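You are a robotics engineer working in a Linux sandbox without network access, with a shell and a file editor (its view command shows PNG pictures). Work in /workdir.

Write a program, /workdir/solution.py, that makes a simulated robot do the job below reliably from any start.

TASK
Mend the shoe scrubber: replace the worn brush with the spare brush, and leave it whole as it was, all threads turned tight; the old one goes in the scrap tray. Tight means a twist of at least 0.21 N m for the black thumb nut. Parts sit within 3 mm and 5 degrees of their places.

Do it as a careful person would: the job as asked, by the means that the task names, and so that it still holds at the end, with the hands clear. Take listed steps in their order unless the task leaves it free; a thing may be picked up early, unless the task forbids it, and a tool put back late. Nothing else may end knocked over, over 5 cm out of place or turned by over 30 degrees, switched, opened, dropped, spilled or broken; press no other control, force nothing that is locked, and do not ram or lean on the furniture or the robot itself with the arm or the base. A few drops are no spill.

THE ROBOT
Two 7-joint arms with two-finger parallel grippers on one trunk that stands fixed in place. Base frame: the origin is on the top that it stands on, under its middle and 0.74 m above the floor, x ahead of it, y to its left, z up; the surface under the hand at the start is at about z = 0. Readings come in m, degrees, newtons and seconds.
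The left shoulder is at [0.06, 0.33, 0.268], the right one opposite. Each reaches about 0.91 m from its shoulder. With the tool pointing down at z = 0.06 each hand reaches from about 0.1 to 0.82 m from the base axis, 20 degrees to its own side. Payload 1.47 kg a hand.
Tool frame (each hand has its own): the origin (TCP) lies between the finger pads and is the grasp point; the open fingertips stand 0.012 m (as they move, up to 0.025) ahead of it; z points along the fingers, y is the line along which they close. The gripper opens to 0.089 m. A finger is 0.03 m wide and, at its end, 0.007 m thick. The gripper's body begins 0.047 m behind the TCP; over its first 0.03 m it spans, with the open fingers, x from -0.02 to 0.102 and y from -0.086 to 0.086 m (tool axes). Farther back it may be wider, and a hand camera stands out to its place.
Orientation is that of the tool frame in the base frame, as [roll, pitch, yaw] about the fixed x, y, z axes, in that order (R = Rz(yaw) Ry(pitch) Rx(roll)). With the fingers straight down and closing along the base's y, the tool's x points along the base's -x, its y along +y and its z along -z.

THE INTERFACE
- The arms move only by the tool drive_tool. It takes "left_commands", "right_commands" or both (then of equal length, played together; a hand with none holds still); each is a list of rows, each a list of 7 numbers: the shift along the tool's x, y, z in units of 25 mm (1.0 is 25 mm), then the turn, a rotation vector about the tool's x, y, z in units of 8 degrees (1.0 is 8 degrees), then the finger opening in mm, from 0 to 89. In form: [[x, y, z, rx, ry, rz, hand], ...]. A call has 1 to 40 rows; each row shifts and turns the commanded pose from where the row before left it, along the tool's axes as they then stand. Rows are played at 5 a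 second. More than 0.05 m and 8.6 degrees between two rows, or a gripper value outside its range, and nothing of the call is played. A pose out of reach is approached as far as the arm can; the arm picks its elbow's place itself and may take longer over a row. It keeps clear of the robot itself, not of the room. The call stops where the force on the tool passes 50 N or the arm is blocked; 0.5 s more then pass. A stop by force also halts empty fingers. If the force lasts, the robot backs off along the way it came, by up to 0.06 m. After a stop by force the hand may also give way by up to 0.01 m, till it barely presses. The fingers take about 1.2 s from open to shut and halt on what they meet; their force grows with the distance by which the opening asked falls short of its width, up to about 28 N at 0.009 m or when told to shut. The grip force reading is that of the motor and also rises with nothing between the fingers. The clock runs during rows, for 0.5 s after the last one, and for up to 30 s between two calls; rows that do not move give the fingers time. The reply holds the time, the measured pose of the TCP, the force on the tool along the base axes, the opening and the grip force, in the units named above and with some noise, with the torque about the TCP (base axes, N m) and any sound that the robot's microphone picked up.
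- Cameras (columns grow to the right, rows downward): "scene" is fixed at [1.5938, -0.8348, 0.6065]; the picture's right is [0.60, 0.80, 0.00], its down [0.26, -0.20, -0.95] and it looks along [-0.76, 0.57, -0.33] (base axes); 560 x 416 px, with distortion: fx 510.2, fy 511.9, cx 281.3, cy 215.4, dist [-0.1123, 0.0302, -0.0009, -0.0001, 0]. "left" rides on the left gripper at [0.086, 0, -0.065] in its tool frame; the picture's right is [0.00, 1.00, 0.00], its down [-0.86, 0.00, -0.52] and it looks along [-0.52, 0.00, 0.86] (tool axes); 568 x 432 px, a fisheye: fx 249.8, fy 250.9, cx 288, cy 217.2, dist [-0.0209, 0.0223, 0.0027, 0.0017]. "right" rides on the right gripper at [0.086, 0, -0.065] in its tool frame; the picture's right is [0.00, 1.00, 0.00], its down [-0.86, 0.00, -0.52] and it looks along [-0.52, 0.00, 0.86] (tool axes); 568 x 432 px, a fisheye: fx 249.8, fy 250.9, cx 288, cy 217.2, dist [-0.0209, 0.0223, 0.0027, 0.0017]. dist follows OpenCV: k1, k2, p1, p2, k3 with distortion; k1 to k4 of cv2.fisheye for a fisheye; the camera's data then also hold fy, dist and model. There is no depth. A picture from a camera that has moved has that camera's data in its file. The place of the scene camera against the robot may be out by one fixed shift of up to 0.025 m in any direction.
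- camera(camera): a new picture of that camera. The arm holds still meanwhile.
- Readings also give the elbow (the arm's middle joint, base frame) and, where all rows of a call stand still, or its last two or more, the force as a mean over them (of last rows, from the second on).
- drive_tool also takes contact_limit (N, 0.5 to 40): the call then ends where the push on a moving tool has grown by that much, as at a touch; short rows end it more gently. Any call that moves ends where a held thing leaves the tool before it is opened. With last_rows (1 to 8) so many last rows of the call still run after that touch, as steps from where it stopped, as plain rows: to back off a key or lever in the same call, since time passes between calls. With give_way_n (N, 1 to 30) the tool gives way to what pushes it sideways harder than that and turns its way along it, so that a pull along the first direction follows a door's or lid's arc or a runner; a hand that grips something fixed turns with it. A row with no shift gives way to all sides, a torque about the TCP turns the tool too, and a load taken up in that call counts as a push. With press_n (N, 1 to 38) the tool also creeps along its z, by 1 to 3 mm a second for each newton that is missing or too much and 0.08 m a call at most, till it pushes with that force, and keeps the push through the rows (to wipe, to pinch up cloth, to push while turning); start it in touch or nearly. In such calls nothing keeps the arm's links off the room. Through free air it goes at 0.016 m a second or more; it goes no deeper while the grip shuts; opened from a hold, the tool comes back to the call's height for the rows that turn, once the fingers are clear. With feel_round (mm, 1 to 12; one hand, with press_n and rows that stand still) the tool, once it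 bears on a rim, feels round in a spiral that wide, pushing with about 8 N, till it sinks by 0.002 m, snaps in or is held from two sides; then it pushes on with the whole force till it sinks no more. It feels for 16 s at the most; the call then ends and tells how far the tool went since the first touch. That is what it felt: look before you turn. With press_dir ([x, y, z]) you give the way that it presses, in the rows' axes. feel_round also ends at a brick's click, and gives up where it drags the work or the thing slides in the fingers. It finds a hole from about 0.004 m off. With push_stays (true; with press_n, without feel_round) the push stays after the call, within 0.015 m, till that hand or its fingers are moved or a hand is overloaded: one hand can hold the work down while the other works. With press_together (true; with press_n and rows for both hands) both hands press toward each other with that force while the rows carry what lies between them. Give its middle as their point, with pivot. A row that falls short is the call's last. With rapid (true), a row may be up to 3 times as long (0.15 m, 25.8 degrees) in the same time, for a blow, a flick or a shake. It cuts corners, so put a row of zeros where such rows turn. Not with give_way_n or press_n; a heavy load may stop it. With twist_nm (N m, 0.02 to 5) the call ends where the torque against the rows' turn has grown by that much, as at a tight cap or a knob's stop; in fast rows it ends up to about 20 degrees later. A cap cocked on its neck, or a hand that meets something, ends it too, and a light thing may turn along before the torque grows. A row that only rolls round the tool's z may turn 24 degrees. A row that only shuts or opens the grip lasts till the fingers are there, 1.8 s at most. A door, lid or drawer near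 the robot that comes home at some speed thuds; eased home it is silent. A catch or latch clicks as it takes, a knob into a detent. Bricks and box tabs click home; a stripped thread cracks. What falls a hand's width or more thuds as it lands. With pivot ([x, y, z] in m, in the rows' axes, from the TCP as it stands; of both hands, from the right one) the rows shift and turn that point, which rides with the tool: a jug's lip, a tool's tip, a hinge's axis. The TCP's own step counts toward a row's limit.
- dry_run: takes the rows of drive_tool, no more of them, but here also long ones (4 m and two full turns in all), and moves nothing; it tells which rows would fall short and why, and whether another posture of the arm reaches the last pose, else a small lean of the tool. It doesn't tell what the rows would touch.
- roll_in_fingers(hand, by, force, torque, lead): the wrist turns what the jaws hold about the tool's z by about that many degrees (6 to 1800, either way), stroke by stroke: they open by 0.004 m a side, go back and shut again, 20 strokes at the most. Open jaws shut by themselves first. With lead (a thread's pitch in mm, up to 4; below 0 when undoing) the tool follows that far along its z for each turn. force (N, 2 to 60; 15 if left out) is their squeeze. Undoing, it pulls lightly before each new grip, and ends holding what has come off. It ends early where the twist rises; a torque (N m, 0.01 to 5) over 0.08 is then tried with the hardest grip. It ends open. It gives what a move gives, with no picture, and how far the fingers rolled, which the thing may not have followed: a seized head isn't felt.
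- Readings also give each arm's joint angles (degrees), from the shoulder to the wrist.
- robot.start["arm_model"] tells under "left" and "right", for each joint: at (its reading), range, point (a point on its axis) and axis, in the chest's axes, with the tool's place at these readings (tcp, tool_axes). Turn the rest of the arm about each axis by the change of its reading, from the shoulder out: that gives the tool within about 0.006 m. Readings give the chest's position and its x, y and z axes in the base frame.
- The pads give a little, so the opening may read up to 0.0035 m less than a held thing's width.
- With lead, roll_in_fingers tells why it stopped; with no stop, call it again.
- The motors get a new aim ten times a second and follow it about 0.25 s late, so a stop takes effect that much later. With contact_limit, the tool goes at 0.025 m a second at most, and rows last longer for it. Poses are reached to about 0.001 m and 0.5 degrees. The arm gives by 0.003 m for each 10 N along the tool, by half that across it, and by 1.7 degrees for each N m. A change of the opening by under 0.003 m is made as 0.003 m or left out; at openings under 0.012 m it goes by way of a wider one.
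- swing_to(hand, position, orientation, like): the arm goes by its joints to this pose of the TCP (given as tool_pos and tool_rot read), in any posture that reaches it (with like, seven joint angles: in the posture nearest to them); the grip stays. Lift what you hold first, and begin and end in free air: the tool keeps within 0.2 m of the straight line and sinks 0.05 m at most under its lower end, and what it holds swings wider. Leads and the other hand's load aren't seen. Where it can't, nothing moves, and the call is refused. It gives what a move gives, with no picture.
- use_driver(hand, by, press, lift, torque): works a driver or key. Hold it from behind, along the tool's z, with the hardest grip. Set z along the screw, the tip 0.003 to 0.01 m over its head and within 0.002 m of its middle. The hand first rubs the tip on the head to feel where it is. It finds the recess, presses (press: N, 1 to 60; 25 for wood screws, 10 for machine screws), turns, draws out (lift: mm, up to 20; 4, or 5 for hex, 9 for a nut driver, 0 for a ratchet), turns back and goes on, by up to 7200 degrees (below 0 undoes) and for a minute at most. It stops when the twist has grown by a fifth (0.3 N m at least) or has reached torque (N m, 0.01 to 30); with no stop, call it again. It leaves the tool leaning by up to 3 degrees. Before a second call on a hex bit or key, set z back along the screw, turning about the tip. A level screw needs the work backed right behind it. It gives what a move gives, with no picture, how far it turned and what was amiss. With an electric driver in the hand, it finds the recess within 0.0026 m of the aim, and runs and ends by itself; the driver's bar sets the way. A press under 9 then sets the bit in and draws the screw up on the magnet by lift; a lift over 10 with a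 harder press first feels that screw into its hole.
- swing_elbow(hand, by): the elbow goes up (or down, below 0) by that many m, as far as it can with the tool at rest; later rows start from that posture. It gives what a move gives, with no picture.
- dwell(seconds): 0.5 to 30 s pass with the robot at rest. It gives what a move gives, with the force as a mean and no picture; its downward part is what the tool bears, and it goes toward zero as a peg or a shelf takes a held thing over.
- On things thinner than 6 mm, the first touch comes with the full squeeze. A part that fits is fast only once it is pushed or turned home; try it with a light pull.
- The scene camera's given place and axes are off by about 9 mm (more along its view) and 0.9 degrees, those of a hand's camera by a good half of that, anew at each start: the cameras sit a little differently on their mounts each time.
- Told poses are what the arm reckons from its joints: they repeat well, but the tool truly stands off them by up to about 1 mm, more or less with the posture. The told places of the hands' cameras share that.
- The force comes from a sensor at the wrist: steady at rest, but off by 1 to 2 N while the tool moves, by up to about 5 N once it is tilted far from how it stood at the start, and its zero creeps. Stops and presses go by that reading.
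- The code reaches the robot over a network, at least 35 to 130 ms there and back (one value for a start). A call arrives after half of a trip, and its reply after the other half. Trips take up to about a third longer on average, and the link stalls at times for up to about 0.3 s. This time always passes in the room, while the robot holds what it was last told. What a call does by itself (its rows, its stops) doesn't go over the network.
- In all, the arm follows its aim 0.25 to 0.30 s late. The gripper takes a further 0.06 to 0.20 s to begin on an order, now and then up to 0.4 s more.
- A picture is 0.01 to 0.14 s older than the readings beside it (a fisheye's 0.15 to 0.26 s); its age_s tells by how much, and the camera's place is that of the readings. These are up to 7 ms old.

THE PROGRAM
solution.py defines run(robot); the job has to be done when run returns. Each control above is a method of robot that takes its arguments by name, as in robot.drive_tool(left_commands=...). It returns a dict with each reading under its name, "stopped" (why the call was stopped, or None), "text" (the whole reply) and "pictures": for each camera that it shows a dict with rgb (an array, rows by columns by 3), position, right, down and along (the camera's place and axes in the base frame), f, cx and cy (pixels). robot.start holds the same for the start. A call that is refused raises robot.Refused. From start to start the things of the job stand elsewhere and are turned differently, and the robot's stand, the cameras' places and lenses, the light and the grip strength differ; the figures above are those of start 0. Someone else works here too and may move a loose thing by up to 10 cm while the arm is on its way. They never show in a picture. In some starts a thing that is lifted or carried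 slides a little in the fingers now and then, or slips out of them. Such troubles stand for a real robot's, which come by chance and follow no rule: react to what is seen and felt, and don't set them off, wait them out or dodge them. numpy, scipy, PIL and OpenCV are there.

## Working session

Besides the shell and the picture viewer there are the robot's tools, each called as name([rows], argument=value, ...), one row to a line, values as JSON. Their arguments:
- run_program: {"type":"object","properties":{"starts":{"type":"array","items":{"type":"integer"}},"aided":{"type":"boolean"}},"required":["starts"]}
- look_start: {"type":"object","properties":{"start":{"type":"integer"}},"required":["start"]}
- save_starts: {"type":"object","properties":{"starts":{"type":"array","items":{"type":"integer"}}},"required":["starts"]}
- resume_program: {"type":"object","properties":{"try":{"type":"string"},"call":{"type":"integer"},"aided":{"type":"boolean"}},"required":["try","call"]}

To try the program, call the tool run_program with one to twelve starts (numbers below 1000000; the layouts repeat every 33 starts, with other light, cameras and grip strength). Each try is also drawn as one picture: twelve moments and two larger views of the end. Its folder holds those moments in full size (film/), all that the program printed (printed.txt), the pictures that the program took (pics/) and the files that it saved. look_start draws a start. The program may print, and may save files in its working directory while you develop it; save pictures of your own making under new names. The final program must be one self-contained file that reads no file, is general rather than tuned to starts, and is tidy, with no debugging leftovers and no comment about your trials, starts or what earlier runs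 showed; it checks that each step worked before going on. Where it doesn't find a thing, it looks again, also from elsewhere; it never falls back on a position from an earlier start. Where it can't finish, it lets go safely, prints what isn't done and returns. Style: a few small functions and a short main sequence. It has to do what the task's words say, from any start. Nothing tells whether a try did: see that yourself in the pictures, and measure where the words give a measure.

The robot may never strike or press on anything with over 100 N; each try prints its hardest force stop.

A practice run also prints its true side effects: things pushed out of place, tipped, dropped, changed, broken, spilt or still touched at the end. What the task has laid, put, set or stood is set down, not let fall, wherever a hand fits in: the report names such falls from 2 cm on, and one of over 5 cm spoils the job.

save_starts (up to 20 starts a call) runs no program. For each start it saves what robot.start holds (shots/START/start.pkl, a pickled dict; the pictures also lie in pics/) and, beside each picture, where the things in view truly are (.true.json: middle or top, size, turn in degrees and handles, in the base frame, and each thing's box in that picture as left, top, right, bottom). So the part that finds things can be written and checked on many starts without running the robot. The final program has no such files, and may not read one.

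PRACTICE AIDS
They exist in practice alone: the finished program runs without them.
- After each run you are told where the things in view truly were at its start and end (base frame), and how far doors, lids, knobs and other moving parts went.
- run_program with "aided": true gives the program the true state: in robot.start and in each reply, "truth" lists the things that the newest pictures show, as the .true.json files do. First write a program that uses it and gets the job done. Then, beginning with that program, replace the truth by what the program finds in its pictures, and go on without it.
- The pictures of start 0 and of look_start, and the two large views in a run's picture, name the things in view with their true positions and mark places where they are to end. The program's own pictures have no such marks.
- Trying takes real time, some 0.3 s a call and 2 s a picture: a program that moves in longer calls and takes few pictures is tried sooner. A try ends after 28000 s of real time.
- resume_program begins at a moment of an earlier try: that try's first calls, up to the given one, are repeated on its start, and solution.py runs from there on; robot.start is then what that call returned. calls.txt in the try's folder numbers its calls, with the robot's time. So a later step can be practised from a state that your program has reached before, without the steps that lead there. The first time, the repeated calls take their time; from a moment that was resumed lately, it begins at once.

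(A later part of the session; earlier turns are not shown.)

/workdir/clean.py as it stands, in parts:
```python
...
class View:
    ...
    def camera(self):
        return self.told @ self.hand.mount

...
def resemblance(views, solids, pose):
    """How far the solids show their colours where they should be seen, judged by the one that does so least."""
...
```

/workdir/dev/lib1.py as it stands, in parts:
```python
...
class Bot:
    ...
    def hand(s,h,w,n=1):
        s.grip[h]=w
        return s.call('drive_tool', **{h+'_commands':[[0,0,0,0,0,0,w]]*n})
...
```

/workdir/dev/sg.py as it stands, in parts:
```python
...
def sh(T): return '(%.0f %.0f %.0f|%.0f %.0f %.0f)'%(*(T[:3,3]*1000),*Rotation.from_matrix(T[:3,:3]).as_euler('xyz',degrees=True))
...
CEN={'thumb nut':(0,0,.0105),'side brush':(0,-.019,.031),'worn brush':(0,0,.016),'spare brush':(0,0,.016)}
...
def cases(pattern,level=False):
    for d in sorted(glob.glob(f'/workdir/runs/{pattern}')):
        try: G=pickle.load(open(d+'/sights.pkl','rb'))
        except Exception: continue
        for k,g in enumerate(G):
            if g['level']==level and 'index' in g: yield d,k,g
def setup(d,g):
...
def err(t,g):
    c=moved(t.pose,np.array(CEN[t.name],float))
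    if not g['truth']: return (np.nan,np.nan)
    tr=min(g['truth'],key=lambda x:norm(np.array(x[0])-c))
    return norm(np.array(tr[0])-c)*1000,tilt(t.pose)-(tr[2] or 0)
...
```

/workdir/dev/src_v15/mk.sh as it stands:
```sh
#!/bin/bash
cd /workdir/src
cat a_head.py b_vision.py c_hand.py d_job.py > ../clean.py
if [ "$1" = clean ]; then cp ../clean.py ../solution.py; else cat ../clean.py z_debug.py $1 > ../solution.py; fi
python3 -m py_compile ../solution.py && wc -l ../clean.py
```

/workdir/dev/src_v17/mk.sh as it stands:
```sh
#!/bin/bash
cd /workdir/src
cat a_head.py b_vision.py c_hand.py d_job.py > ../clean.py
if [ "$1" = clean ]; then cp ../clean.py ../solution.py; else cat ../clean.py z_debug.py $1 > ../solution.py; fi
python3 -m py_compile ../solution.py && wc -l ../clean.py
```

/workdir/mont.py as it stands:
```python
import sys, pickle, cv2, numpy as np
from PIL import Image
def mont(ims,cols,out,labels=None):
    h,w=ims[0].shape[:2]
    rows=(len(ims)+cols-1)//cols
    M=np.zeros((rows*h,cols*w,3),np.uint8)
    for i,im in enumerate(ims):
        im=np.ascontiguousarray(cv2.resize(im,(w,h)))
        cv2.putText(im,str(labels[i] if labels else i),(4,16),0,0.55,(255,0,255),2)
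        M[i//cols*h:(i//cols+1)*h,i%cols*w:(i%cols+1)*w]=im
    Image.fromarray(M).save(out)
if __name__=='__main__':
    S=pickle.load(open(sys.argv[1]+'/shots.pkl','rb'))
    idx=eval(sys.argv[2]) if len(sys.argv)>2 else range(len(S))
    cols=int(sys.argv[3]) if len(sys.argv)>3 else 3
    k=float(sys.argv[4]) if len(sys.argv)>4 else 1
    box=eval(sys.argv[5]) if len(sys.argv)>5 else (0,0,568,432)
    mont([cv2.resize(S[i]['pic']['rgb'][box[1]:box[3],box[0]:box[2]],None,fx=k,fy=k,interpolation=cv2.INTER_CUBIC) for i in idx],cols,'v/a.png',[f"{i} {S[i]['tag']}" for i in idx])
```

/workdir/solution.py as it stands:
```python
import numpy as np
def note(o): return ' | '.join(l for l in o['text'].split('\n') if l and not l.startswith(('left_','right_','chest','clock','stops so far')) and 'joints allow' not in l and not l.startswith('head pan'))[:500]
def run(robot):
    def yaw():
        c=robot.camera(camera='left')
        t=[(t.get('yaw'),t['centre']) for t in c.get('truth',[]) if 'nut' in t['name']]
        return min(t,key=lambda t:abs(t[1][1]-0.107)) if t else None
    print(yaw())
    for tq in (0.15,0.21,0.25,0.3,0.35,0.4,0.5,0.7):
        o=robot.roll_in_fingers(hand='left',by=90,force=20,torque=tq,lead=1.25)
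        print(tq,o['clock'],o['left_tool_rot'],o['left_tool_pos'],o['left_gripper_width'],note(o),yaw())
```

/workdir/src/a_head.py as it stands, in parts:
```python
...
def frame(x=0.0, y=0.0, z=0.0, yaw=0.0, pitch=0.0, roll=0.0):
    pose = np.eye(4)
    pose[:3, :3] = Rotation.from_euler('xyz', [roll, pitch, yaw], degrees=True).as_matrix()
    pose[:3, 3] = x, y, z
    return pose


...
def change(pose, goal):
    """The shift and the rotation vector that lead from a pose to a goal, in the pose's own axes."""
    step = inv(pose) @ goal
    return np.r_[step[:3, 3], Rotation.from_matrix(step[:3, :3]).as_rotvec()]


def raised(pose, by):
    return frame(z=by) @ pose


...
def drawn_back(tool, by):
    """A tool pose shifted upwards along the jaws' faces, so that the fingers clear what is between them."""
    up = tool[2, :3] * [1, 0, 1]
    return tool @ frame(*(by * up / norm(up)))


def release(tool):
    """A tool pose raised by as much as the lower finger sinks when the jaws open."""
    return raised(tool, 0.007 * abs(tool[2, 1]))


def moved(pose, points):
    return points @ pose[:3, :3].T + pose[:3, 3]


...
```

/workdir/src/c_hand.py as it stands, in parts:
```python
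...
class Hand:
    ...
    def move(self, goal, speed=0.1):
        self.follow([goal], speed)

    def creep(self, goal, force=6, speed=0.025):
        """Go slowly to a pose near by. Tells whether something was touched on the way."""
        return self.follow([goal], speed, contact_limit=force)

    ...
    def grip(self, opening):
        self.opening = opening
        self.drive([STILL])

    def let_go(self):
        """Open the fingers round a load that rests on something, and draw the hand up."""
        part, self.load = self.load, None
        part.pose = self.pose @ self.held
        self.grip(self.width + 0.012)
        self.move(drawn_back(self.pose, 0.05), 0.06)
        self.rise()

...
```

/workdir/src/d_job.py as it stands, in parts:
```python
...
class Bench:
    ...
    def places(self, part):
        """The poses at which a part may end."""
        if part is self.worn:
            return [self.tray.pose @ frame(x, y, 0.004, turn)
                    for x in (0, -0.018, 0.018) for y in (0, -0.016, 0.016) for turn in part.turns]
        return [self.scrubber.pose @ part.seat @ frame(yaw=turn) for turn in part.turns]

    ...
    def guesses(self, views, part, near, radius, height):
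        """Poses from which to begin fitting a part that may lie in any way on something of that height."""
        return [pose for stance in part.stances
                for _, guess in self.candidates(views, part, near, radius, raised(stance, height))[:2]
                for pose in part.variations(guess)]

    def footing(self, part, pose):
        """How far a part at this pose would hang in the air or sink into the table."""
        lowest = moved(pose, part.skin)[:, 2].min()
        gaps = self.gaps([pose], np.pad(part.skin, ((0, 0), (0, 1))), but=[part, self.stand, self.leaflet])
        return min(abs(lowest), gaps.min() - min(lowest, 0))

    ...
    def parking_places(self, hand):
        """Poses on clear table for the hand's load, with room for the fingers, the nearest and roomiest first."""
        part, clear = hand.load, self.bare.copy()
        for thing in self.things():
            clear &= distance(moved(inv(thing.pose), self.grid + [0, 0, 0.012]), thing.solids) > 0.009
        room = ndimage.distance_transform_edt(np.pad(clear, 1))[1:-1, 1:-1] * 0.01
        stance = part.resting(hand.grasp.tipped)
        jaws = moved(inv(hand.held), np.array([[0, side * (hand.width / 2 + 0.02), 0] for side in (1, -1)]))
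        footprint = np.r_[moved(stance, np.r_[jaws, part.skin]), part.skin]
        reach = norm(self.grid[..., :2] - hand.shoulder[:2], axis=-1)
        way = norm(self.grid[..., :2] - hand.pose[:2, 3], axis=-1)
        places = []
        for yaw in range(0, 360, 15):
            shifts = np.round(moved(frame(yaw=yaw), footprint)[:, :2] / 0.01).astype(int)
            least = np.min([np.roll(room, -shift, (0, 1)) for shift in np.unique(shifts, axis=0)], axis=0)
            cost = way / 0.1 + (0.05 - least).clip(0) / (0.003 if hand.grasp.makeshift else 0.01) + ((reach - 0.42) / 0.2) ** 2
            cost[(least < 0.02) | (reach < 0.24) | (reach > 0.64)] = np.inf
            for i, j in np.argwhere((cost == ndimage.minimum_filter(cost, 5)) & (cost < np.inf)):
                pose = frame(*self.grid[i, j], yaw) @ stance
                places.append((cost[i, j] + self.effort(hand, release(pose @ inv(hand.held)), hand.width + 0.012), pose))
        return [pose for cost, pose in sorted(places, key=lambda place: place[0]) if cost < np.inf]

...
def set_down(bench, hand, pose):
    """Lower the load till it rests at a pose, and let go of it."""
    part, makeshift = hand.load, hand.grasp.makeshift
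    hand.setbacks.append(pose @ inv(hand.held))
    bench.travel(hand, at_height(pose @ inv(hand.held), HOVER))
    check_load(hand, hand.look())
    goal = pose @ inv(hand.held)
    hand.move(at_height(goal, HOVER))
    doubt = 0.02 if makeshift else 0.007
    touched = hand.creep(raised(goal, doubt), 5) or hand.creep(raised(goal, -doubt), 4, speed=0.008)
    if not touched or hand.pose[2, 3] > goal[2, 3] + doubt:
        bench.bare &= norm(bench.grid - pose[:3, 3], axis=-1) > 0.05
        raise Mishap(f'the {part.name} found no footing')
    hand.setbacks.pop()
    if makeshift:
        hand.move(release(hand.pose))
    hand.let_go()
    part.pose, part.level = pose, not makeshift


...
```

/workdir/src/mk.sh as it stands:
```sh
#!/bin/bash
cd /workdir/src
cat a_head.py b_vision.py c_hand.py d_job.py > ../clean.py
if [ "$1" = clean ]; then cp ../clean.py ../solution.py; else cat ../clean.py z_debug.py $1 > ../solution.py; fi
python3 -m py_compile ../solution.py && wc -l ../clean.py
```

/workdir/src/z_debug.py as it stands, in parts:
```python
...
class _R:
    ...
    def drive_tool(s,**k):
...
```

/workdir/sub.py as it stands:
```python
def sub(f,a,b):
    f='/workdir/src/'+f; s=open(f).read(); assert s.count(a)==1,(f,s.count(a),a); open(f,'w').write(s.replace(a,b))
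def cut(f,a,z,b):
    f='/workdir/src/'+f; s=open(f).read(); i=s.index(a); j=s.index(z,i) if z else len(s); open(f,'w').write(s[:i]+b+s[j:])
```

```bash
cd /workdir/src; ./mk.sh p11.py; cat ../ev; cat ../lg
```

```text
1266 ../clean.py
#!/bin/bash
# ev run from-pattern n : events only
awk -v p="$2" '$0 ~ p {f=1} f' runs/$1/log.txt | grep -E "DROP|!!|sight|grasp|RECOV|FAILED" | grep -v "sight scrubber" | sed -E -e 's/([0-9])\.[0-9]([ |)])/\1\2/g' -e "s/Mishap\('the (thumb nut|side brush|spare brush|worn brush)?//" -e 's/(thumb nut|side brush|spare brush) //' | head -${3:-40} | cut -c1-${4:-150}
#!/bin/bash
# lg run from-pattern count width
awk -v p="$2" '$0 ~ p {f=1} f' runs/$1/log.txt | head -${3:-40} | sed -E -e 's/ q \[[^]]*\]//' -e 's/stopped in row [0-9]+ \((left|right) hand\): the force on the tool changed by as much as was asked.*/TOUCH/' -e 's/<persist//; s/<run//; s/stops so far: [0-9]+, the hardest at [0-9]+ N( \| )?//' | cut -c1-${4:-200}
```

run_program(starts=[11,12,13], aided=true)

```text
start 11: the program ran to its end; ended at 1552 s after 632 calls; force stops 0; side effects: none; picture: runs/021_start11/film.png
truly, at the start (base frame, m): shoe scrubber base middle [0.251, 0.068, 0.048], turned -73.0 degrees; spare brush middle [0.29, 0.406, 0.027], turned -115.0 degrees; yellow sole brush middle [0.18, 0.046, 0.023], turned -73.0 degrees; yellow sole brush middle [0.322, 0.089, 0.023], turned -73.0 degrees; green side brush middle [0.226, 0.153, 0.052], turned 107.0 degrees; green side brush middle [0.277, -0.017, 0.052], turned -73.0 degrees; black thumb nut middle [0.22, 0.171, 0.093], turned -73.0 degrees; black thumb nut middle [0.282, -0.036, 0.094], turned -73.0 degrees; worn brush middle [0.251, 0.068, 0.023], turned -73.0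 degrees; scrap top [0.285, -0.275, 0.004], turned -105.0 degrees; shoe scrubber leaflet middle [0.519, 0.06, 0.133], turned -90.0 degrees; brush rest middle [0.344, 0.349, 0.008], turned -76.0 degrees; scrap tray middle [0.285, -0.275, 0.018], turned -105.0 degrees
truly, at the end (base frame, m): shoe scrubber base middle [0.25, 0.066, 0.048], turned -72.0 degrees; spare brush middle [0.423, 0.48, 0.016], turned 88.0 degrees; yellow sole brush middle [0.179, 0.044, 0.023], turned -72.0 degrees; yellow sole brush middle [0.32, 0.089, 0.023], turned -72.0 degrees; green side brush middle [0.223, 0.151, 0.052], turned 108.0 degrees; green side brush middle [0.288, -0.107, 0.031], turned 92.0 degrees; black thumb nut middle [0.217, 0.169, 0.094], turned -73.0 degrees; black thumb nut middle [0.411, -0.078, 0.015], turned 90.0 degrees; worn brush middle [0.25, 0.066, 0.023], turned -72.0 degrees; scrap top [0.285, -0.279, 0.004], turned -105.0 degrees
OK spare 0 39 s
FAILED spare 1 the spare brush does not stay upright
Trying again: the thumb nut is not where it was.
Trying again: the thumb nut is not where it was.
Trying again: the thumb nut is not where it was.
Trying again: the thumb nut is not where it was.
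Trying again: the thumb nut is not where it was.
Trying again: the thumb nut is not where it was.
Trying again: the thumb nut is not where it was.
FAILED nut 0 the thumb nut is not where it was
Trying again: the side brush is not where it was.
Trying again: the side brush is not where it was.
Trying again: the side brush is not where it was.
Trying again: the side brush is not where it was.
Trying again: the side brush is not where it was.
Trying again: the side brush is not where it was.
Trying again: the side brush is not where it was.
FAILED side 0 the side brush is not where it was

start 12: the program ran to its end; ended at 860 s after 434 calls; force stops 0; side effects: ss new was dropped, not set down; ss right was dropped, not set down; picture: runs/021_start12/film.png
truly, at the start (base frame, m): shoe scrubber base middle [0.199, 0.098, 0.048], turned -87.0 degrees; spare brush middle [0.371, 0.507, 0.027], turned 95.0 degrees; yellow sole brush middle [0.125, 0.094, 0.023], turned -87.0 degrees; yellow sole brush middle [0.273, 0.101, 0.023], turned -87.0 degrees; green side brush middle [0.195, 0.186, 0.052], turned 93.0 degrees; green side brush middle [0.203, 0.009, 0.052], turned -87.0 degrees; black thumb nut middle [0.194, 0.205, 0.093], turned -87.0 degrees; black thumb nut middle [0.204, -0.01, 0.093], turned -87.0 degrees; worn brush middle [0.199, 0.098, 0.023], turned -87.0 degrees; scrap top [0.369, -0.199, 0.004], turned -100.0 degrees; brush rest middle [0.393, 0.417, 0.008], turned -83.0 degrees; shoe scrubber leaflet middle [0.591, 0.151, 0.133], turned -87.0 degrees; scrap tray middle [0.369, -0.199, 0.018], turned -100.0 degrees
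truly, at the end (base frame, m): shoe scrubber base middle [0.199, 0.098, 0.048], turned -87.0 degrees; spare brush middle [0.389, 0.18, 0.016], turned -74.0 degrees; yellow sole brush middle [0.125, 0.094, 0.023], turned -87.0 degrees; yellow sole brush middle [0.273, 0.101, 0.023], turned -87.0 degrees; green side brush middle [0.195, 0.186, 0.052], turned 93.0 degrees; green side brush middle [0.225, 0.082, 0.089], turned -84.0 degrees; black thumb nut middle [0.194, 0.205, 0.093], turned -87.0 degrees; black thumb nut middle [0.498, 0.471, 0.011], turned 77.0 degrees; worn brush middle [0.199, 0.098, 0.023], turned -87.0 degrees; scrap top [0.369, -0.199, 0.004], turned -100.0 degrees
OK spare 0 40 s
OK spare 1 84 s
Trying again: the right hand did not get where it was sent.
OK nut 0 190 s
Trying again: the thumb nut is not where it was.
OK nut 1 42 s
Trying again: the thumb nut is not where it was.
OK nut 2 42 s
Trying again: the thumb nut is not where it was.
Trying again: the thumb nut is not where it was.
OK nut 3 134 s
OK side 0 100 s
Trying again: the side brush is not where it was.
Trying again: the side brush is not where it was.
FAILED side 1 no hand can get at the side brush

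start 13: the program ran to its end; ended at 1086 s after 580 calls; force stops 0; side effects: ss new was dropped, not set down; ss left was dropped, not set down; picture: runs/021_start13/film.png
truly, at the start (base frame, m): shoe scrubber base middle [0.221, 0.018, 0.048], turned -117.0 degrees; spare brush middle [0.435, 0.345, 0.024], turned 10.0 degrees; yellow sole brush middle [0.155, 0.051, 0.023], turned -117.0 degrees; yellow sole brush middle [0.287, -0.016, 0.023], turned -117.0 degrees; green side brush middle [0.261, 0.097, 0.052], turned 63.0 degrees; green side brush middle [0.181, -0.062, 0.052], turned -117.0 degrees; black thumb nut middle [0.27, 0.114, 0.093], turned -117.0 degrees; black thumb nut middle [0.172, -0.079, 0.094], turned -117.0 degrees; worn brush middle [0.221, 0.018, 0.023], turned -117.0 degrees; scrap top [0.39, -0.327, 0.004], turned -90.0 degrees; shoe scrubber leaflet middle [0.613, 0.015, 0.133], turned -92.0 degrees; scrap tray middle [0.39, -0.327, 0.018], turned -90.0 degrees; brush rest middle [0.392, 0.354, 0.008], turned -88.0 degrees
truly, at the end (base frame, m): shoe scrubber base middle [0.221, 0.018, 0.048], turned -117.0 degrees; spare brush middle [0.492, 0.548, 0.016], turned 3.0 degrees; yellow sole brush middle [0.155, 0.051, 0.023], turned -117.0 degrees; yellow sole brush middle [0.287, -0.016, 0.023], turned -117.0 degrees; green side brush middle [0.396, 0.171, 0.031], turned 75.0 degrees; green side brush middle [0.181, -0.062, 0.052], turned -117.0 degrees; black thumb nut middle [0.479, -0.008, 0.015], turned -150.0 degrees; black thumb nut middle [0.172, -0.079, 0.094], turned -117.0 degrees; worn brush middle [0.221, 0.018, 0.023], turned -117.0 degrees; scrap top [0.39, -0.327, 0.004],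 turned -90.0 degrees
FAILED spare 0 the spare brush does not stay upright
OK nut 0 118 s
Trying again: the thumb nut is not where it was.
solution.py:1310: UserWarning: Gimbal lock detected. Setting third angle to zero since it is not possible to uniquely determine all angles.
  if after: after(r,*a,**k)
FAILED nut 1 there is no room to put the thumb nut down
OK side 0 99 s
OK side 1 120 s
OK side 2 88 s
```

```bash
cd /workdir; ./ev 021_start11 DROP 75 170
```

```text
DROP spare (285 344 190|-149 4 -116) on scrubber at (-236 110 0|0 0 73)
   sight True (270 332 -1|0 0 -91) [([0.271, 0.332, 0.016], -90.0, 0)]
RECOVERED
   sight True (270 332 0|0 0 -90) [([0.271, 0.332, 0.016], -90.0, 0)]
   grasp left (15 0 27|180 0 180) regular
DROP spare (266 256 190|156 -0 89) on scrubber at (-187 81 0|0 0 73)
   sight True (233 267 32|-179 -3 -84) [([0.234, 0.265, 0.02], -84.0, 177)]
   sight True (233 266 31|179 3 95) [([0.234, 0.265, 0.02], -84.0, 177)]
   grasp left (-50 0 -11|-0 0 180) tipped (0 0 0|125 0 0)
   sight True (444 439 29|179 -0 69) [([0.445, 0.438, 0.016], 70.0, 180)]
   sight True (444 438 28|-178 -0 -111) [([0.445, 0.438, 0.016], 70.0, 180)]
   grasp left (0 0 -11|-0 0 180) tipped (0 0 0|125 0 0)
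   sight True (426 440 28|-179 -0 88) [([0.428, 0.439, 0.016], 90.0, 180)]
   sight True (426 440 28|-179 0 -91) [([0.428, 0.439, 0.016], 90.0, 180)]
   grasp left (0 0 -11|-0 0 180) tipped (0 0 0|125 0 0)
   sight True (431 469 29|179 -0 74) [([0.433, 0.468, 0.016], 75.0, 180)]
   sight True (431 469 28|177 0 -105) [([0.433, 0.468, 0.016], 75.0, 180)]
   grasp left (0 0 -11|-0 0 180) tipped (0 0 0|125 0 0)
   sight True (419 481 28|178 -0 88) [([0.421, 0.48, 0.016], 89.0, 180)]
   sight True (419 481 28|-179 0 -91) [([0.421, 0.48, 0.016], 89.0, 180)]
   grasp left (0 0 -11|-0 0 180) tipped (0 0 0|125 0 0)
   sight True (413 479 29|177 -0 88) [([0.415, 0.478, 0.016], 89.0, 180)]
   sight True (413 479 28|-179 0 -91) [([0.415, 0.478, 0.016], 89.0, 180)]
   grasp left (0 0 -11|-0 0 180) tipped (0 0 0|125 0 0)
   sight True (413 480 28|178 -0 90) [([0.415, 0.479, 0.016], 91.0, 180)]
   sight True (413 480 28|-178 -0 -89) [([0.415, 0.479, 0.016], 91.0, 180)]
   grasp left (0 0 -11|-0 0 180) tipped (0 0 0|125 0 0)
   sight True (410 480 28|178 -0 89) [([0.412, 0.479, 0.016], 90.0, 180)]
   sight True (410 479 28|-179 -0 -90) [([0.412, 0.479, 0.016], 90.0, 180)]
   grasp left (0 0 -11|-0 0 180) tipped (0 0 0|125 0 0)
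   sight True (422 482 28|180 -0 87) [([0.423, 0.48, 0.016], 88.0, 180)]
!! take_off Trouble('the does not stay upright')
FAILED the does not stay upright
   grasp right (0 0 28|180 0 120) regular
DROP nut (282 -36 189|-178 3 -165) on scrubber at (109 1 0|0 0 72)
   sight False (284 -36 0|0 0 0) [([0.217, 0.169, 0.094], -73.0, 0), ([0.411, -0.078, 0.015], 90.0, 90)]
   sight True (401 -77 13|89 0 86) [([0.217, 0.169, 0.094], -73.0, 0), ([0.411, -0.078, 0.015], 90.0, 90)]
   sight True (270 42 29|42 -0 175) [([0.217, 0.169, 0.094], -73.0, 0), ([0.411, -0.078, 0.015], 90.0, 90)]
   sight True (400 -78 15|93 -0 90) [([0.217, 0.169, 0.094], -73.0, 0), ([0.411, -0.078, 0.015], 90.0, 90)]
   sight False (400 -78 15|93 -0 90) [([0.217, 0.169, 0.094], -73.0, 0), ([0.411, -0.078, 0.015], 90.0, 90)]
   sight True (192 184 59|43 -6 118) [([0.217, 0.169, 0.094], -73.0, 0), ([0.411, -0.078, 0.015], 90.0, 90)]
   sight False (192 184 59|43 -6 118) [([0.217, 0.169, 0.094], -73.0, 0), ([0.411, -0.078, 0.015], 90.0, 90)]
   sight False (192 184 59|43 -6 118) [([0.217, 0.169, 0.094], -73.0, 0), ([0.411, -0.078, 0.015], 90.0, 90)]
   sight False (192 184 59|43 -6 118) [([0.217, 0.169, 0.094], -73.0, 0), ([0.411, -0.078, 0.015], 90.0, 90)]
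   sight True (404 -77 12|86 1 87) [([0.217, 0.169, 0.094], -73.0, 0), ([0.411, -0.078, 0.015], 90.0, 90)]
   sight True (271 69 34|-3 -9 69) [([0.217, 0.169, 0.094], -73.0, 0), ([0.411, -0.078, 0.015], 90.0, 90)]
   sight True (399 -77 13|88 0 86) [([0.217, 0.169, 0.094], -73.0, 0), ([0.411, -0.078, 0.015], 90.0, 90)]
   sight True (304 48 57|38 3 -55) [([0.217, 0.169, 0.094], -73.0, 0), ([0.411, -0.078, 0.015], 90.0, 90)]
FAILED the is not where it was
   grasp right (0 -22 54|180 0 180) regular
DROP side (368 -121 190|164 -0 17) on scrubber at (250 57 0|0 0 73)
   sight False (379 -156 0|0 0 0) [([0.223, 0.151, 0.052], 108.0, 0), ([0.288, -0.107, 0.031], 92.0, 171)]
   sight False (379 -156 0|0 0 0) [([0.223, 0.151, 0.052], 108.0, 0), ([0.288, -0.107, 0.031], 92.0, 171)]
   sight True (656 479 77|135 2 -88) [([0.223, 0.151, 0.052], 108.0, 0), ([0.288, -0.107, 0.031], 92.0, 171)]
   sight False (656 479 77|135 2 -88) [([0.223, 0.151, 0.052], 108.0, 0), ([0.288, -0.107, 0.031], 92.0, 171)]
   sight False (656 479 77|135 2 -88) [([0.223, 0.151, 0.052], 108.0, 0), ([0.288, -0.107, 0.031], 92.0, 171)]
   sight True (623 633 26|52 0 89) [([0.223, 0.151, 0.052], 108.0, 0), ([0.288, -0.107, 0.031], 92.0, 171)]
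   sight False (623 633 26|52 0 89) [([0.223, 0.151, 0.052], 108.0, 0), ([0.288, -0.107, 0.031], 92.0, 171)]
   sight True (385 370 26|64 -1 -75) [([0.223, 0.151, 0.052], 108.0, 0), ([0.288, -0.107, 0.031], 92.0, 171)]
   sight False (385 370 26|64 -1 -75) [([0.223, 0.151, 0.052], 108.0, 0), ([0.288, -0.107, 0.031], 92.0, 171)]
   sight False (385 370 26|64 -1 -75) [([0.223, 0.151, 0.052], 108.0, 0), ([0.288, -0.107, 0.031], 92.0, 171)]
   sight True (659 481 72|135 2 -89) [([0.223, 0.151, 0.052], 108.0, 0), ([0.288, -0.107, 0.031], 92.0, 171)]
   sight False (659 481 72|135 2 -89) [([0.223, 0.151, 0.052], 108.0, 0), ([0.288, -0.107, 0.031], 92.0, 171)]
   sight False (659 481 72|135 2 -89) [([0.223, 0.151, 0.052], 108.0, 0), ([0.288, -0.107, 0.031], 92.0, 171)]
   sight True (664 570 65|135 0 -90) [([0.223, 0.151, 0.052], 108.0, 0), ([0.288, -0.107, 0.031], 92.0, 171)]
   sight True (644 767 57|70 -9 172) [([0.223, 0.151, 0.052], 108.0, 0), ([0.288, -0.107, 0.031], 92.0, 171)]
   sight False (644 767 57|70 -9 172) [([0.223, 0.151, 0.052], 108.0, 0), ([0.288, -0.107, 0.031], 92.0, 171)]
   sight False (644 767 57|70 -9 172) [([0.223, 0.151, 0.052], 108.0, 0), ([0.288, -0.107, 0.031], 92.0, 171)]
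   sight False (644 767 57|70 -9 172) [([0.223, 0.151, 0.052], 108.0, 0), ([0.288, -0.107, 0.031], 92.0, 171)]
   sight False (644 767 57|70 -9 172) [([0.223, 0.151, 0.052], 108.0, 0), ([0.288, -0.107, 0.031], 92.0, 171)]
   sight False (644 767 57|70 -9 172) [([0.223, 0.151, 0.052], 108.0, 0), ([0.288, -0.107, 0.031], 92.0, 171)]
   sight True (269 72 65|91 1 -153) [([0.223, 0.151, 0.052], 108.0, 0), ([0.288, -0.107, 0.031], 92.0, 171)]
   sight False (269 72 65|91 1 -153) [([0.223, 0.151, 0.052], 108.0, 0), ([0.288, -0.107, 0.031], 92.0, 171)]
   sight False (269 72 65|91 1 -153) [([0.223, 0.151, 0.052], 108.0, 0), ([0.288, -0.107, 0.031], 92.0, 171)]
   sight True (667 554 67|130 0 -90) [([0.223, 0.151, 0.052], 108.0, 0), ([0.288, -0.107, 0.031], 92.0, 171)]
```

```bash
cd /workdir; ./ev 021_start13 DROP 45 170
```

```text
DROP spare (395 300 190|156 4 10) on scrubber at (330 -44 0|0 0 -63)
   sight True (388 204 28|-178 -0 2) [([0.388, 0.205, 0.016], 2.0, 180)]
   sight True (387 204 29|179 0 -178) [([0.388, 0.205, 0.016], 2.0, 180)]
   grasp left (0 0 -11|-0 0 180) tipped (0 0 0|125 0 0)
   sight True (511 500 29|-179 -0 -32) [([0.512, 0.5, 0.016], -32.0, 180)]
   sight True (511 500 28|-178 0 148) [([0.512, 0.5, 0.016], -32.0, 180)]
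   grasp left (0 0 -11|-0 0 180) tipped (0 0 0|125 0 0)
   sight True (514 515 29|-179 -0 -13) [([0.515, 0.515, 0.016], -14.0, 180)]
   sight True (514 515 29|179 0 166) [([0.515, 0.515, 0.016], -14.0, 180)]
   grasp left (0 0 -11|-0 0 180) tipped (0 0 0|125 0 0)
   sight True (511 540 29|178 -0 -0) [([0.512, 0.541, 0.016], 0.0, 180)]
   sight True (511 540 28|-179 0 -180) [([0.512, 0.541, 0.016], 0.0, 180)]
   grasp left (0 0 -11|-0 0 180) tipped (0 0 0|125 0 0)
   sight True (511 558 29|-179 -0 -0) [([0.512, 0.559, 0.016], 0.0, 180)]
   sight True (511 558 28|180 0 -180) [([0.512, 0.559, 0.016], 0.0, 180)]
   grasp left (0 0 -11|-0 0 180) tipped (0 0 0|125 0 0)
   sight True (501 549 29|-180 -0 0) [([0.502, 0.55, 0.016], 1.0, 180)]
   sight True (501 549 28|179 0 -179) [([0.502, 0.55, 0.016], 1.0, 180)]
   grasp left (0 0 -11|-0 0 180) tipped (0 0 0|125 0 0)
   sight True (501 548 29|-179 -0 1) [([0.502, 0.548, 0.016], 1.0, 180)]
   sight True (501 548 28|179 0 -178) [([0.502, 0.548, 0.016], 1.0, 180)]
   grasp left (0 0 -11|-0 0 180) tipped (0 0 0|125 0 0)
   sight True (501 557 29|179 -0 -0) [([0.502, 0.558, 0.016], -1.0, 180)]
   sight True (501 558 28|179 0 179) [([0.502, 0.558, 0.016], -1.0, 180)]
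   grasp left (0 0 -11|-0 0 180) tipped (0 0 0|125 0 0)
   sight True (490 547 29|178 -0 2) [([0.492, 0.548, 0.016], 3.0, 180)]
!! take_off Trouble('the does not stay upright')
FAILED the does not stay upright
   grasp left (0 0 28|-180 0 -120) regular
DROP nut (334 144 190|-169 21 97) on scrubber at (153 -45 0|0 0 -63)
   sight True (382 120 -0|0 0 -0) [([0.383, 0.12, 0.011], -131.0, 0), ([0.172, -0.079, 0.094], -117.0, 0)]
RECOVERED
   sight True (383 120 0|0 0 -0) [([0.383, 0.12, 0.011], -131.0, 0), ([0.172, -0.079, 0.094], -117.0, 0)]
   grasp left (0 0 28|180 0 60) regular
DROP nut (286 114 189|-178 -3 60) on scrubber at (117 -14 0|0 0 -63)
   sight True (473 -1 11|77 -2 31) [([0.478, -0.009, 0.015], -150.0, 90), ([0.172, -0.079, 0.094], -117.0, 0)]
   sight True (472 -0 13|90 -0 30) [([0.478, -0.009, 0.015], -150.0, 90), ([0.172, -0.079, 0.094], -117.0, 0)]
   sight True (472 -0 12|89 0 30) [([0.478, -0.009, 0.015], -150.0, 90), ([0.172, -0.079, 0.094], -117.0, 0)]
   grasp left (0 20 3|90 -90 0) tipped (0 0 0|35 0 -90)
!! park Trouble('there is no room to put the down')
FAILED there is no room to put the down
   grasp left (0 -22 54|180 0 -0) regular
DROP side (373 156 189|159 0 -27) on scrubber at (195 -73 0|0 0 -63)
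   sight True (384 160 38|67 0 -31) [([0.367, 0.132, 0.032], 59.0, 64), ([0.181, -0.062, 0.052], -117.0, 0)]
   sight True (384 160 37|67 0 -31) [([0.367, 0.132, 0.032], 59.0, 64), ([0.181, -0.062, 0.052], -117.0, 0)]
```

```bash
cd /workdir/dev; cat sg.py; cat sg3.py; ls ../runs/*/sights.pkl | wc -l; du -sh ../runs; df -h /workdir | tail -1; nproc
```

```text
"""offline replay of any-stance sightings"""
import sys,pickle,time,glob; sys.path.insert(0,'/workdir')
from mont import mont
exec(''.join(open(f'/workdir/src/{f}.py').read() for f in('a_head','b_vision','c_hand','d_job')))
def sh(T): return '(%.0f %.0f %.0f|%.0f %.0f %.0f)'%(*(T[:3,3]*1000),*Rotation.from_matrix(T[:3,:3]).as_euler('xyz',degrees=True))
def _all(b): return [b.stand,b.leaflet,b.scrubber,b.tray,b.worn,b.spare,*b.nuts,*b.side_brushes]
CEN={'thumb nut':(0,0,.0105),'side brush':(0,-.019,.031),'worn brush':(0,0,.016),'spare brush':(0,0,.016)}
_c={}
class Rb: pass
def cases(pattern,level=False):
    for d in sorted(glob.glob(f'/workdir/runs/{pattern}')):
        try: G=pickle.load(open(d+'/sights.pkl','rb'))
        except Exception: continue
        for k,g in enumerate(G):
            if g['level']==level and 'index' in g: yield d,k,g
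def setup(d,g):
    if d not in _c: _c.clear(); _c[d]=pickle.load(open(d+'/shots.pkl','rb'))
    S=_c[d]; r=Rb(); first={n:next(s for s in S if s['cam']==n) for n in('left','right')}
    r.start={**first['left']['state'],'pictures':{n:first[n]['pic'] for n in first}}
    b=Bench(r); A=_all(b)
    for t,p in zip(A,g['state']['poses']): t.pose=p
    b.scrubber.parts=[A[i] for i in g['state']['parts']]
    views=[]
    for s in S[g['last']-g['n']:g['last']]:
        h=[h for h in b.hands if h.name==s['cam']][0]; h.readings=s['state']; h.mount=s['mount']
        views.append(View(h,s['pic']))
    t=A[g['index']]; t.level=g['level']
    return b,t,views
def err(t,g):
    c=moved(t.pose,np.array(CEN[t.name],float))
    if not g['truth']: return (np.nan,np.nan)
    tr=min(g['truth'],key=lambda x:norm(np.array(x[0])-c))
    return norm(np.array(tr[0])-c)*1000,tilt(t.pose)-(tr[2] or 0)
def draw(v,solids,pose,k=1,reach=2):
    im=cv2.resize(v.picture['rgb'],None,fx=k,fy=k,interpolation=cv2.INTER_CUBIC)
    e=find_edges(v,solids,pose,reach,False)
    for p in v.pixels(e.points,pose): cv2.circle(im,tuple(np.round((p+.5)*k-.5).astype(int)),1,(255,0,0),-1)
    for p in e.pixels[e.found]: cv2.circle(im,tuple(np.round((p+.5)*k-.5).astype(int)),1,(0,255,255),-1)
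    return im
if __name__=='__main__':
    for d,k,g in cases(sys.argv[1]):
        if len(sys.argv)>2 and sys.argv[2] not in g['name']: continue
        b,t,views=setup(d,g); t0=time.time()
        ok=b.sight(views,t,g['place'],g['radius']); e=err(t,g)
        near=min((norm(np.array(x[0][:2])-g['place'][:2,3]) for x in g['truth']),default=9)
        bad=(ok and (e[0]>6 or abs(e[1])>8)) or (not ok and near<g['radius'])
        print(d.split('/')[-1],k,g['name'],'r%.1f'%g['radius'],'d%.2f'%near,ok,sh(t.pose) if ok else '','err %.0f mm %.0f deg'%e if ok else '','%.0fs'%(time.time()-t0),'BAD' if bad else '',flush=True)
from sg import *
ims=[]
for d,k,g in cases(sys.argv[1]):
    if k not in eval(sys.argv[2]): continue
    b,t,views=setup(d,g); p=g['pose']
    if len(sys.argv)>3: b.sight(views,t,g['place'],g['radius']); p=t.pose
    p,s=fit(views,t.solids,p,ASKEW)
    print(k,sh(p),'%.2f %.2f %.1f'%(s,resemblance(views,t.solids,p),b.footing(t,p)*1000))
    for v in views:
        im=draw(v,t.solids,p,2); c=(v.pixels(np.array([CEN[t.name]]),p)[0]*2).astype(int); c=np.clip(c,[280,220],[1136-280,864-220])
        ims.append(im[c[1]-220:c[1]+220,c[0]-280:c[0]+280])
mont(ims,3,'/workdir/v/a.png')
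16
3.5G	../runs
/dev/vda        252G  5.0G   77G   7% /
2
```

```bash
cd /workdir; ./lg 021_start13 "grasp spare brush left .0.0 0.0 -11" 32 210; cat mont.py
```

```text
   grasp spare brush left (0.0 0.0 -11.0|-0.0 0.0 180.0) tipped (0.0 0.0 0.0|125.0 0.0 0.0)
  #69 t114 l take<take_off<settle n2 [387.8, 203.6, 84.3] [-179.2, -0.4, 2.0] F [0.0, -0.4, 0.2] Tz 0.0 w 0.0547 
  #70 t117 l creep<take<take_off n10 [386.8, 204.1, 41.0] [-178.7, -0.5, 2.0] F [-0.3, 0.2, 0.3] Tz -0.01 w 0.0547 
  #71 t118 l grip<take<take_off n1 [386.8, 204.2, 41.1] [-178.7, -0.5, 1.5] F [-0.2, -0.2, 0.4] Tz -0.01 w 0.036 
  #72 t120 l creep<take<take_off n6 [386.4, 204.2, 60.8] [-178.7, -0.5, 1.5] F [0.1, 0.0, -0.7] Tz -0.01 w 0.036 
  #73 t122 l rise<take<take_off n7 [386.3, 204.6, 189.9] [-178.7, -0.5, 1.5] F [-0.1, -0.2, -0.9] Tz -0.01 w 0.036 
>> park ['left']
>> set_down ['left', '']
  #74 t126 l cruise<fly<set_down n13 [494.9, 471.6, 189.4] [-125.0, 0.2, -29.6] F [-0.2, -0.4, -0.5] Tz 0.03 w 0.0355 
  #75 t126 look 23 set_down
   fit check_load 1 (499.7 480.1 182.6|125.0 -0.2 150.4) -> (499.8 478.7 183.0|125.2 -0.9 151.1) share 0.71
   held (0.7 0.3 10.7|0.2 0.9 -179.8) [([0.506, 0.489, 0.175], -29.0, 126)]
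  #76 t127 l set_down<park<take_off n2 [494.7, 473.4, 190.4] [-124.9, -1.1, -30.8] F [-0.4, -0.3, -0.6] Tz 0.02 w 0.0355 
  #77 t133 l creep<set_down<park n28 [493.5, 473.1, 56.2] [-124.5, -0.8, -30.8] F [0.1, -0.5, -0.6] Tz 0.1 w 0.0355 
  #78 t137 l creep<set_down<park n27 [494.1, 473.4, 36.7] [-124.7, -0.4, -30.8] F [-0.3, -0.4, 0.6] Tz 0.0 w 0.0355 TOUCH
  #79 t138 l set_down<park<take_off n2 [494.2, 472.7, 42.6] [-124.8, -0.4, -30.8] F [-0.4, -0.1, -0.8] Tz 0.0 w 0.0355 
  #80 t140 l grip<let_go<set_down n1 [494.2, 472.6, 42.6] [-124.8, -0.4, -30.8] F [-0.4, -0.2, 0.0] Tz 0.01 w 0.0467 
  #81 t141 l let_go<set_down<park n6 [472.3, 437.9, 70.7] [-124.8, -0.4, -30.8] F [-0.3, -0.4, 0.2] Tz 0.02 w 0.0467 
  #82 t143 l rise<let_go<set_down n6 [472.3, 436.8, 189.9] [-124.8, -0.4, -30.8] F [-0.1, -0.4, 0.0] Tz 0.05 w 0.0467 
  #83 t145 l cruise<fly<look_round n7 [499.9, 480.7, 189.8] [-179.8, 0.1, -91.0] F [-0.3, -0.1, -0.1] Tz -0.01 w 0.0467 
  #84 t145 look 24 look_round
  #85 t148 l cruise<fly<look_round n7 [500.1, 479.6, 189.8] [-179.7, 0.2, 18.7] F [-0.2, -0.2, 0.1] Tz -0.01 w 0.0467 
  #86 t148 look 25 look_round
  #87 t150 l cruise<fly<look_round n7 [500.6, 480.4, 190.1] [179.7, 0.3, 128.8] F [-0.5, -0.2, 0.1] Tz 0.0 w 0.0467 
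  #88 t150 look 26 look_round
   sight spare brush True (511.8 500.0 29.3|-179.9 -0.3 -32.1) [([0.512, 0.5, 0.016], -32.0, 180)]
>> take ['spare brush']
  #89 t153 l cruise<fly<look_round n2 [511.6, 500.0, 189.8] [-179.8, -0.1, 130.5] F [-0.3, -0.4, -0.1] Tz -0.01 w 0.0467 
  #90 t153 look 27 look_round
  #91 t155 l cruise<fly<look_round n7 [511.3, 499.4, 189.8] [179.8, -0.1, 20.6] F [-0.2, -0.2, 0.2] Tz 0.0 w 0.0467 
  #92 t155 look 28 look_round
  #93 t158 l cruise<fly<look_round n7 [512.2, 500.4, 189.9] [179.9, -0.2, -89.1] F [-0.5, -0.4, 0.1] Tz 0.0 w 0.0467 
import sys, pickle, cv2, numpy as np
from PIL import Image
def mont(ims,cols,out,labels=None):
    h,w=ims[0].shape[:2]
    rows=(len(ims)+cols-1)//cols
    M=np.zeros((rows*h,cols*w,3),np.uint8)
    for i,im in enumerate(ims):
        im=np.ascontiguousarray(cv2.resize(im,(w,h)))
        cv2.putText(im,str(labels[i] if labels else i),(4,16),0,0.55,(255,0,255),2)
        M[i//cols*h:(i//cols+1)*h,i%cols*w:(i%cols+1)*w]=im
    Image.fromarray(M).save(out)
if __name__=='__main__':
    S=pickle.load(open(sys.argv[1]+'/shots.pkl','rb'))
    idx=eval(sys.argv[2]) if len(sys.argv)>2 else range(len(S))
    cols=int(sys.argv[3]) if len(sys.argv)>3 else 3
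    k=float(sys.argv[4]) if len(sys.argv)>4 else 1
    box=eval(sys.argv[5]) if len(sys.argv)>5 else (0,0,568,432)
    mont([cv2.resize(S[i]['pic']['rgb'][box[1]:box[3],box[0]:box[2]],None,fx=k,fy=k,interpolation=cv2.INTER_CUBIC) for i in idx],cols,'v/a.png',[f"{i} {S[i]['tag']}" for i in idx])
```

```bash
cd /workdir; cat src/a_head.py > solution.py; cat >> solution.py <<'EOF'
def run(robot):
    S=[0,0,0,0,0,0]
    st={'o':robot.start}
    def pose(): return frame(*st['o']['left_tool_pos'],*st['o']['left_tool_rot'][::-1])
    def go(goal,w,n=6):
        s=change(pose(),goal)/n
        st['o']=robot.drive_tool(left_commands=[[*map(float,np.r_[s[:3]/.025,np.degrees(s[3:])/8]),w]]*n+[S+[w]])
        c=robot.camera(camera='left')
        print(np.round(pose()[:3,3]*1000,1),st['o']['left_wrist_force'],st['o']['left_gripper_width'],[(t['centre'],t.get('tilt')) for t in c['truth'] if 'spare' in t['name']])
    go(pose(),20,1)
    go(raised(pose(),0.002),43,3)
    back=-pose()[:3,2]*[1,1,0]; back/=norm(back)
    for k in range(5): go(frame(*back*0.008)@pose(),43,2)
    go(raised(pose(),0.05),43)
EOF
```

```text
(no output)
```

resume_program(try="021_start13", call=78, aided=true)

```text
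start 13: the program ran to its end; ended at 149 s after 16 calls; force stops 0; side effects: none; picture: runs/022_start13/film.png
truly, at the start (base frame, m): shoe scrubber base middle [0.221, 0.018, 0.048], turned -117.0 degrees; spare brush middle [0.435, 0.345, 0.024], turned 10.0 degrees; yellow sole brush middle [0.155, 0.051, 0.023], turned -117.0 degrees; yellow sole brush middle [0.287, -0.016, 0.023], turned -117.0 degrees; green side brush middle [0.261, 0.097, 0.052], turned 63.0 degrees; green side brush middle [0.181, -0.062, 0.052], turned -117.0 degrees; black thumb nut middle [0.27, 0.114, 0.093], turned -117.0 degrees; black thumb nut middle [0.172, -0.079, 0.094], turned -117.0 degrees; worn brush middle [0.221, 0.018, 0.023], turned -117.0 degrees; scrap top [0.39, -0.327, 0.004], turned -90.0 degrees; shoe scrubber leaflet middle [0.613, 0.015, 0.133], turned -92.0 degrees; scrap tray middle [0.39, -0.327, 0.018], turned -90.0 degrees; brush rest middle [0.392, 0.354, 0.008], turned -88.0 degrees
truly, at the end (base frame, m): shoe scrubber base middle [0.221, 0.018, 0.048], turned -117.0 degrees; spare brush middle [0.499, 0.479, 0.018], turned -31.0 degrees; yellow sole brush middle [0.155, 0.051, 0.023], turned -117.0 degrees; yellow sole brush middle [0.287, -0.016, 0.023], turned -117.0 degrees; green side brush middle [0.261, 0.097, 0.052], turned 63.0 degrees; green side brush middle [0.181, -0.062, 0.052], turned -117.0 degrees; black thumb nut middle [0.172, -0.079, 0.094], turned -117.0 degrees; worn brush middle [0.221, 0.018, 0.023], turned -117.0 degrees; scrap top [0.39, -0.327, 0.004], turned -90.0 degrees; brush rest middle [0.391, 0.359, 0.008], turned -87.0 degrees; shoe scrubber leaflet middle [0.613, 0.015, 0.133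], turned -92.0 degrees
[494.1 473.4  36.7] [-0.4, 0.5, 0.5] 0.0355 [([0.506, 0.49, 0.022], 126)]
[494.2 472.8  38.2] [0.1, 0.4, 1.2] 0.0428 [([0.505, 0.488, 0.022], 122)]
[489.8 466.1  38.1] [0.0, 0.0, 0.6] 0.0428 [([0.503, 0.484, 0.021], 115)]
[485.2 458.5  38.2] [-0.1, -0.2, 0.7] 0.0428 [([0.501, 0.481, 0.02], 108)]
[481.9 451.9  38.4] [-0.5, 0.0, 0.3] 0.0428 [([0.499, 0.479, 0.018], 96)]
[477.7 445.   38.3] [-0.4, -0.1, 0.5] 0.0428 [([0.499, 0.479, 0.018], 96)]
[473.2 438.2  38.3] [-0.5, -0.3, 0.5] 0.0428 [([0.499, 0.479, 0.018], 96)]
[473.5 438.4  87.9] [-0.2, -0.2, 0.1] 0.0428 [([0.499, 0.479, 0.018], 96)]
```

```bash
cd /workdir/src; PYTHONPATH=.. python3 - <<'EOF'
from sub import *
cut('a_head.py','def release(tool):','def moved(','''def slipped_out(tool):
    """A tool pose shifted back along the table, so that a part set down askew sinks off the lower finger."""
    return frame(*(-0.05 * abs(tool[2, 1]) * tool[:2, 2])) @ tool


''')
cut('c_hand.py','''        """Open the fingers round a load that rests''','''        self.move(drawn_back(self.pose, 0.05), 0.06)''','''        """Open the fingers round a load that rests on something, and draw the hand away."""
        part, self.load = self.load, None
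        part.pose = self.pose @ self.held
        if abs(self.pose[2, 1]) > 0.1:
            self.opening = self.width + 0.007
            self.move(raised(self.pose, 0.002), 0.004)
            self.creep(slipped_out(self.pose))
        else:
            self.grip(self.width + 0.012)
''')
sub('d_job.py','''    if makeshift:
        hand.move(release(hand.pose))
''','')
sub('d_job.py','''                places.append((cost[i, j] + self.effort(hand, release(pose @ inv(hand.held)), hand.width + 0.012), pose))''','''                tool = raised(pose @ inv(hand.held), 0.006)
                effort = max(self.effort(hand, at, hand.width + 0.012) for at in (tool, slipped_out(tool)))
                places.append((cost[i, j] + effort, pose))''')
EOF
grep -n "release" *.py; cd ../dev; cat > sg4.py <<'EOF'
"""for each fallen sighting: rating of the best pose near the truth against the rating of what was chosen"""
from sg import *
def rate(b,views,t,p):
    p,s=fit(views,t.solids,p,ASKEW); r=resemblance(views,t.solids,p); f=b.footing(t,p)
    return s+r-20*f,s,r,f*1000,p
seen=set()
for d,k,g in cases(sys.argv[1]):
    if len(sys.argv)>2 and k not in eval(sys.argv[2]): continue
    b,t,views=setup(d,g)
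    tr=[x for x in g['truth'] if x[0][2]<0.09 and (x[2] or x[0][2]<0.045)]
    if not tr: continue
    tr=tr[0]; c=np.array(tr[0]); near=norm(c[:2]-g['place'][:2,3])
    e=err(t,g)
    if g['ok'] and e[0]<6 or (not g['ok'] and near>g['radius']): continue
    G=[p for h in np.arange(0.003,max(c[2]-0.01,0.004),0.015) for p in b.guesses(views,t,frame(*c[:2]),0.03,h)]
    R=[rate(b,views,t,p) for p in G]; R=[r for r in R if norm(moved(r[4],np.array(CEN[t.name]))-c)<0.008]
    best=max(R,key=lambda r:r[0]) if R else None
    print(d.split('/')[-1],k,g['name'],'r%.1f d%.2f z%.2f'%(g['radius'],near,views[0].tool[2,3]),'truth:',best and '%.2f = %.2f %.2f %.1f'%best[:4]+sh(best[4]),'| chosen:',g['ok'] and '%.2f = %.2f %.2f %.1f'%rate(b,views,t,g['pose'])[:4]+sh(g['pose']),flush=True)
EOF
timeout 500 python3 sg4.py "021_start11" | cut -c1-200
```

```text
021_start11 21 thumb nut r0.2 d0.13 z0.19 truth: 1.43 = 0.51 0.96 2.1(402 -78 16|99 2 92) | chosen: False
021_start11 23 thumb nut r0.2 d0.01 z0.19 truth: 1.79 = 0.91 0.91 1.4(402 -77 14|88 0 88) | chosen: 1.23 = 0.53 0.70 0.0(270 43 30|42 -0 176)
021_start11 25 thumb nut r0.2 d0.01 z0.19 truth: 1.72 = 0.87 0.90 2.5(402 -77 13|87 -1 88) | chosen: False
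021_start11 26 thumb nut r0.3 d0.01 z0.36 truth: 1.72 = 0.94 0.85 3.7(402 -77 11|88 -0 88) | chosen: 1.83 = 0.85 0.98 0.0(193 184 59|44 -7 118)
021_start11 31 thumb nut r0.2 d0.01 z0.19 truth: 1.72 = 0.90 0.86 1.8(402 -76 13|88 0 88) | chosen: 0.95 = 0.35 0.61 0.7(272 70 34|-4 -9 70)
021_start11 33 thumb nut r0.2 d0.01 z0.19 truth: 1.69 = 0.85 0.88 2.2(402 -77 13|87 -0 88) | chosen: 1.10 = 0.48 0.67 2.5(304 49 58|39 4 -56)
021_start11 35 side brush r0.2 d0.10 z0.19 truth: None | chosen: False
021_start11 36 side brush r0.3 d0.10 z0.36 truth: None | chosen: False
021_start11 37 side brush r0.3 d0.47 z0.36 truth: None | chosen: 0.96 = 0.14 0.99 8.8(656 480 78|136 3 -89)
021_start11 40 side brush r0.3 d0.47 z0.36 truth: None | chosen: 1.19 = 0.46 0.99 12.9(623 634 26|53 0 89)
021_start11 42 side brush r0.3 d0.81 z0.36 truth: None | chosen: 1.16 = 0.73 0.90 23.5(386 371 26|64 -2 -76)
021_start11 45 side brush r0.3 d0.47 z0.36 truth: None | chosen: 1.08 = 0.19 0.99 4.7(660 481 73|135 2 -89)
021_start11 48 side brush r0.3 d0.47 z0.36 truth: None | chosen: 0.93 = 0.39 0.99 22.6(665 570 66|135 1 -90)
021_start11 49 side brush r0.2 d0.78 z0.19 truth: None | chosen: 1.34 = 0.38 0.96 0.1(644 768 57|71 -9 172)
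021_start11 53 side brush r0.3 d0.13 z0.36 truth: None | chosen: False
021_start11 54 side brush r0.3 d0.21 z0.36 truth: None | chosen: False
021_start11 55 side brush r0.3 d0.28 z0.36 truth: None | chosen: 1.13 = 0.50 0.63 0.0(269 72 66|91 2 -154)
021_start11 56 side brush r0.2 d0.18 z0.19 truth: None | chosen: False
021_start11 57 side brush r0.3 d0.18 z0.36 truth: None | chosen: False
021_start11 58 side brush r0.3 d0.47 z0.36 truth: None | chosen: 1.38 = 0.43 0.99 1.8(668 554 67|131 1 -90)
```

```bash
cd /workdir/dev; python3 - <<'EOF'
from sg import *
ims=[]
for d,k,g in cases('021_start11'):
    if k in (23,35,37):
        b,t,views=setup(d,g)
        for v in views: ims.append(v.picture['rgb'])
mont(ims,3,'/workdir/v/a.png')
EOF
```

```text
(no output)
```

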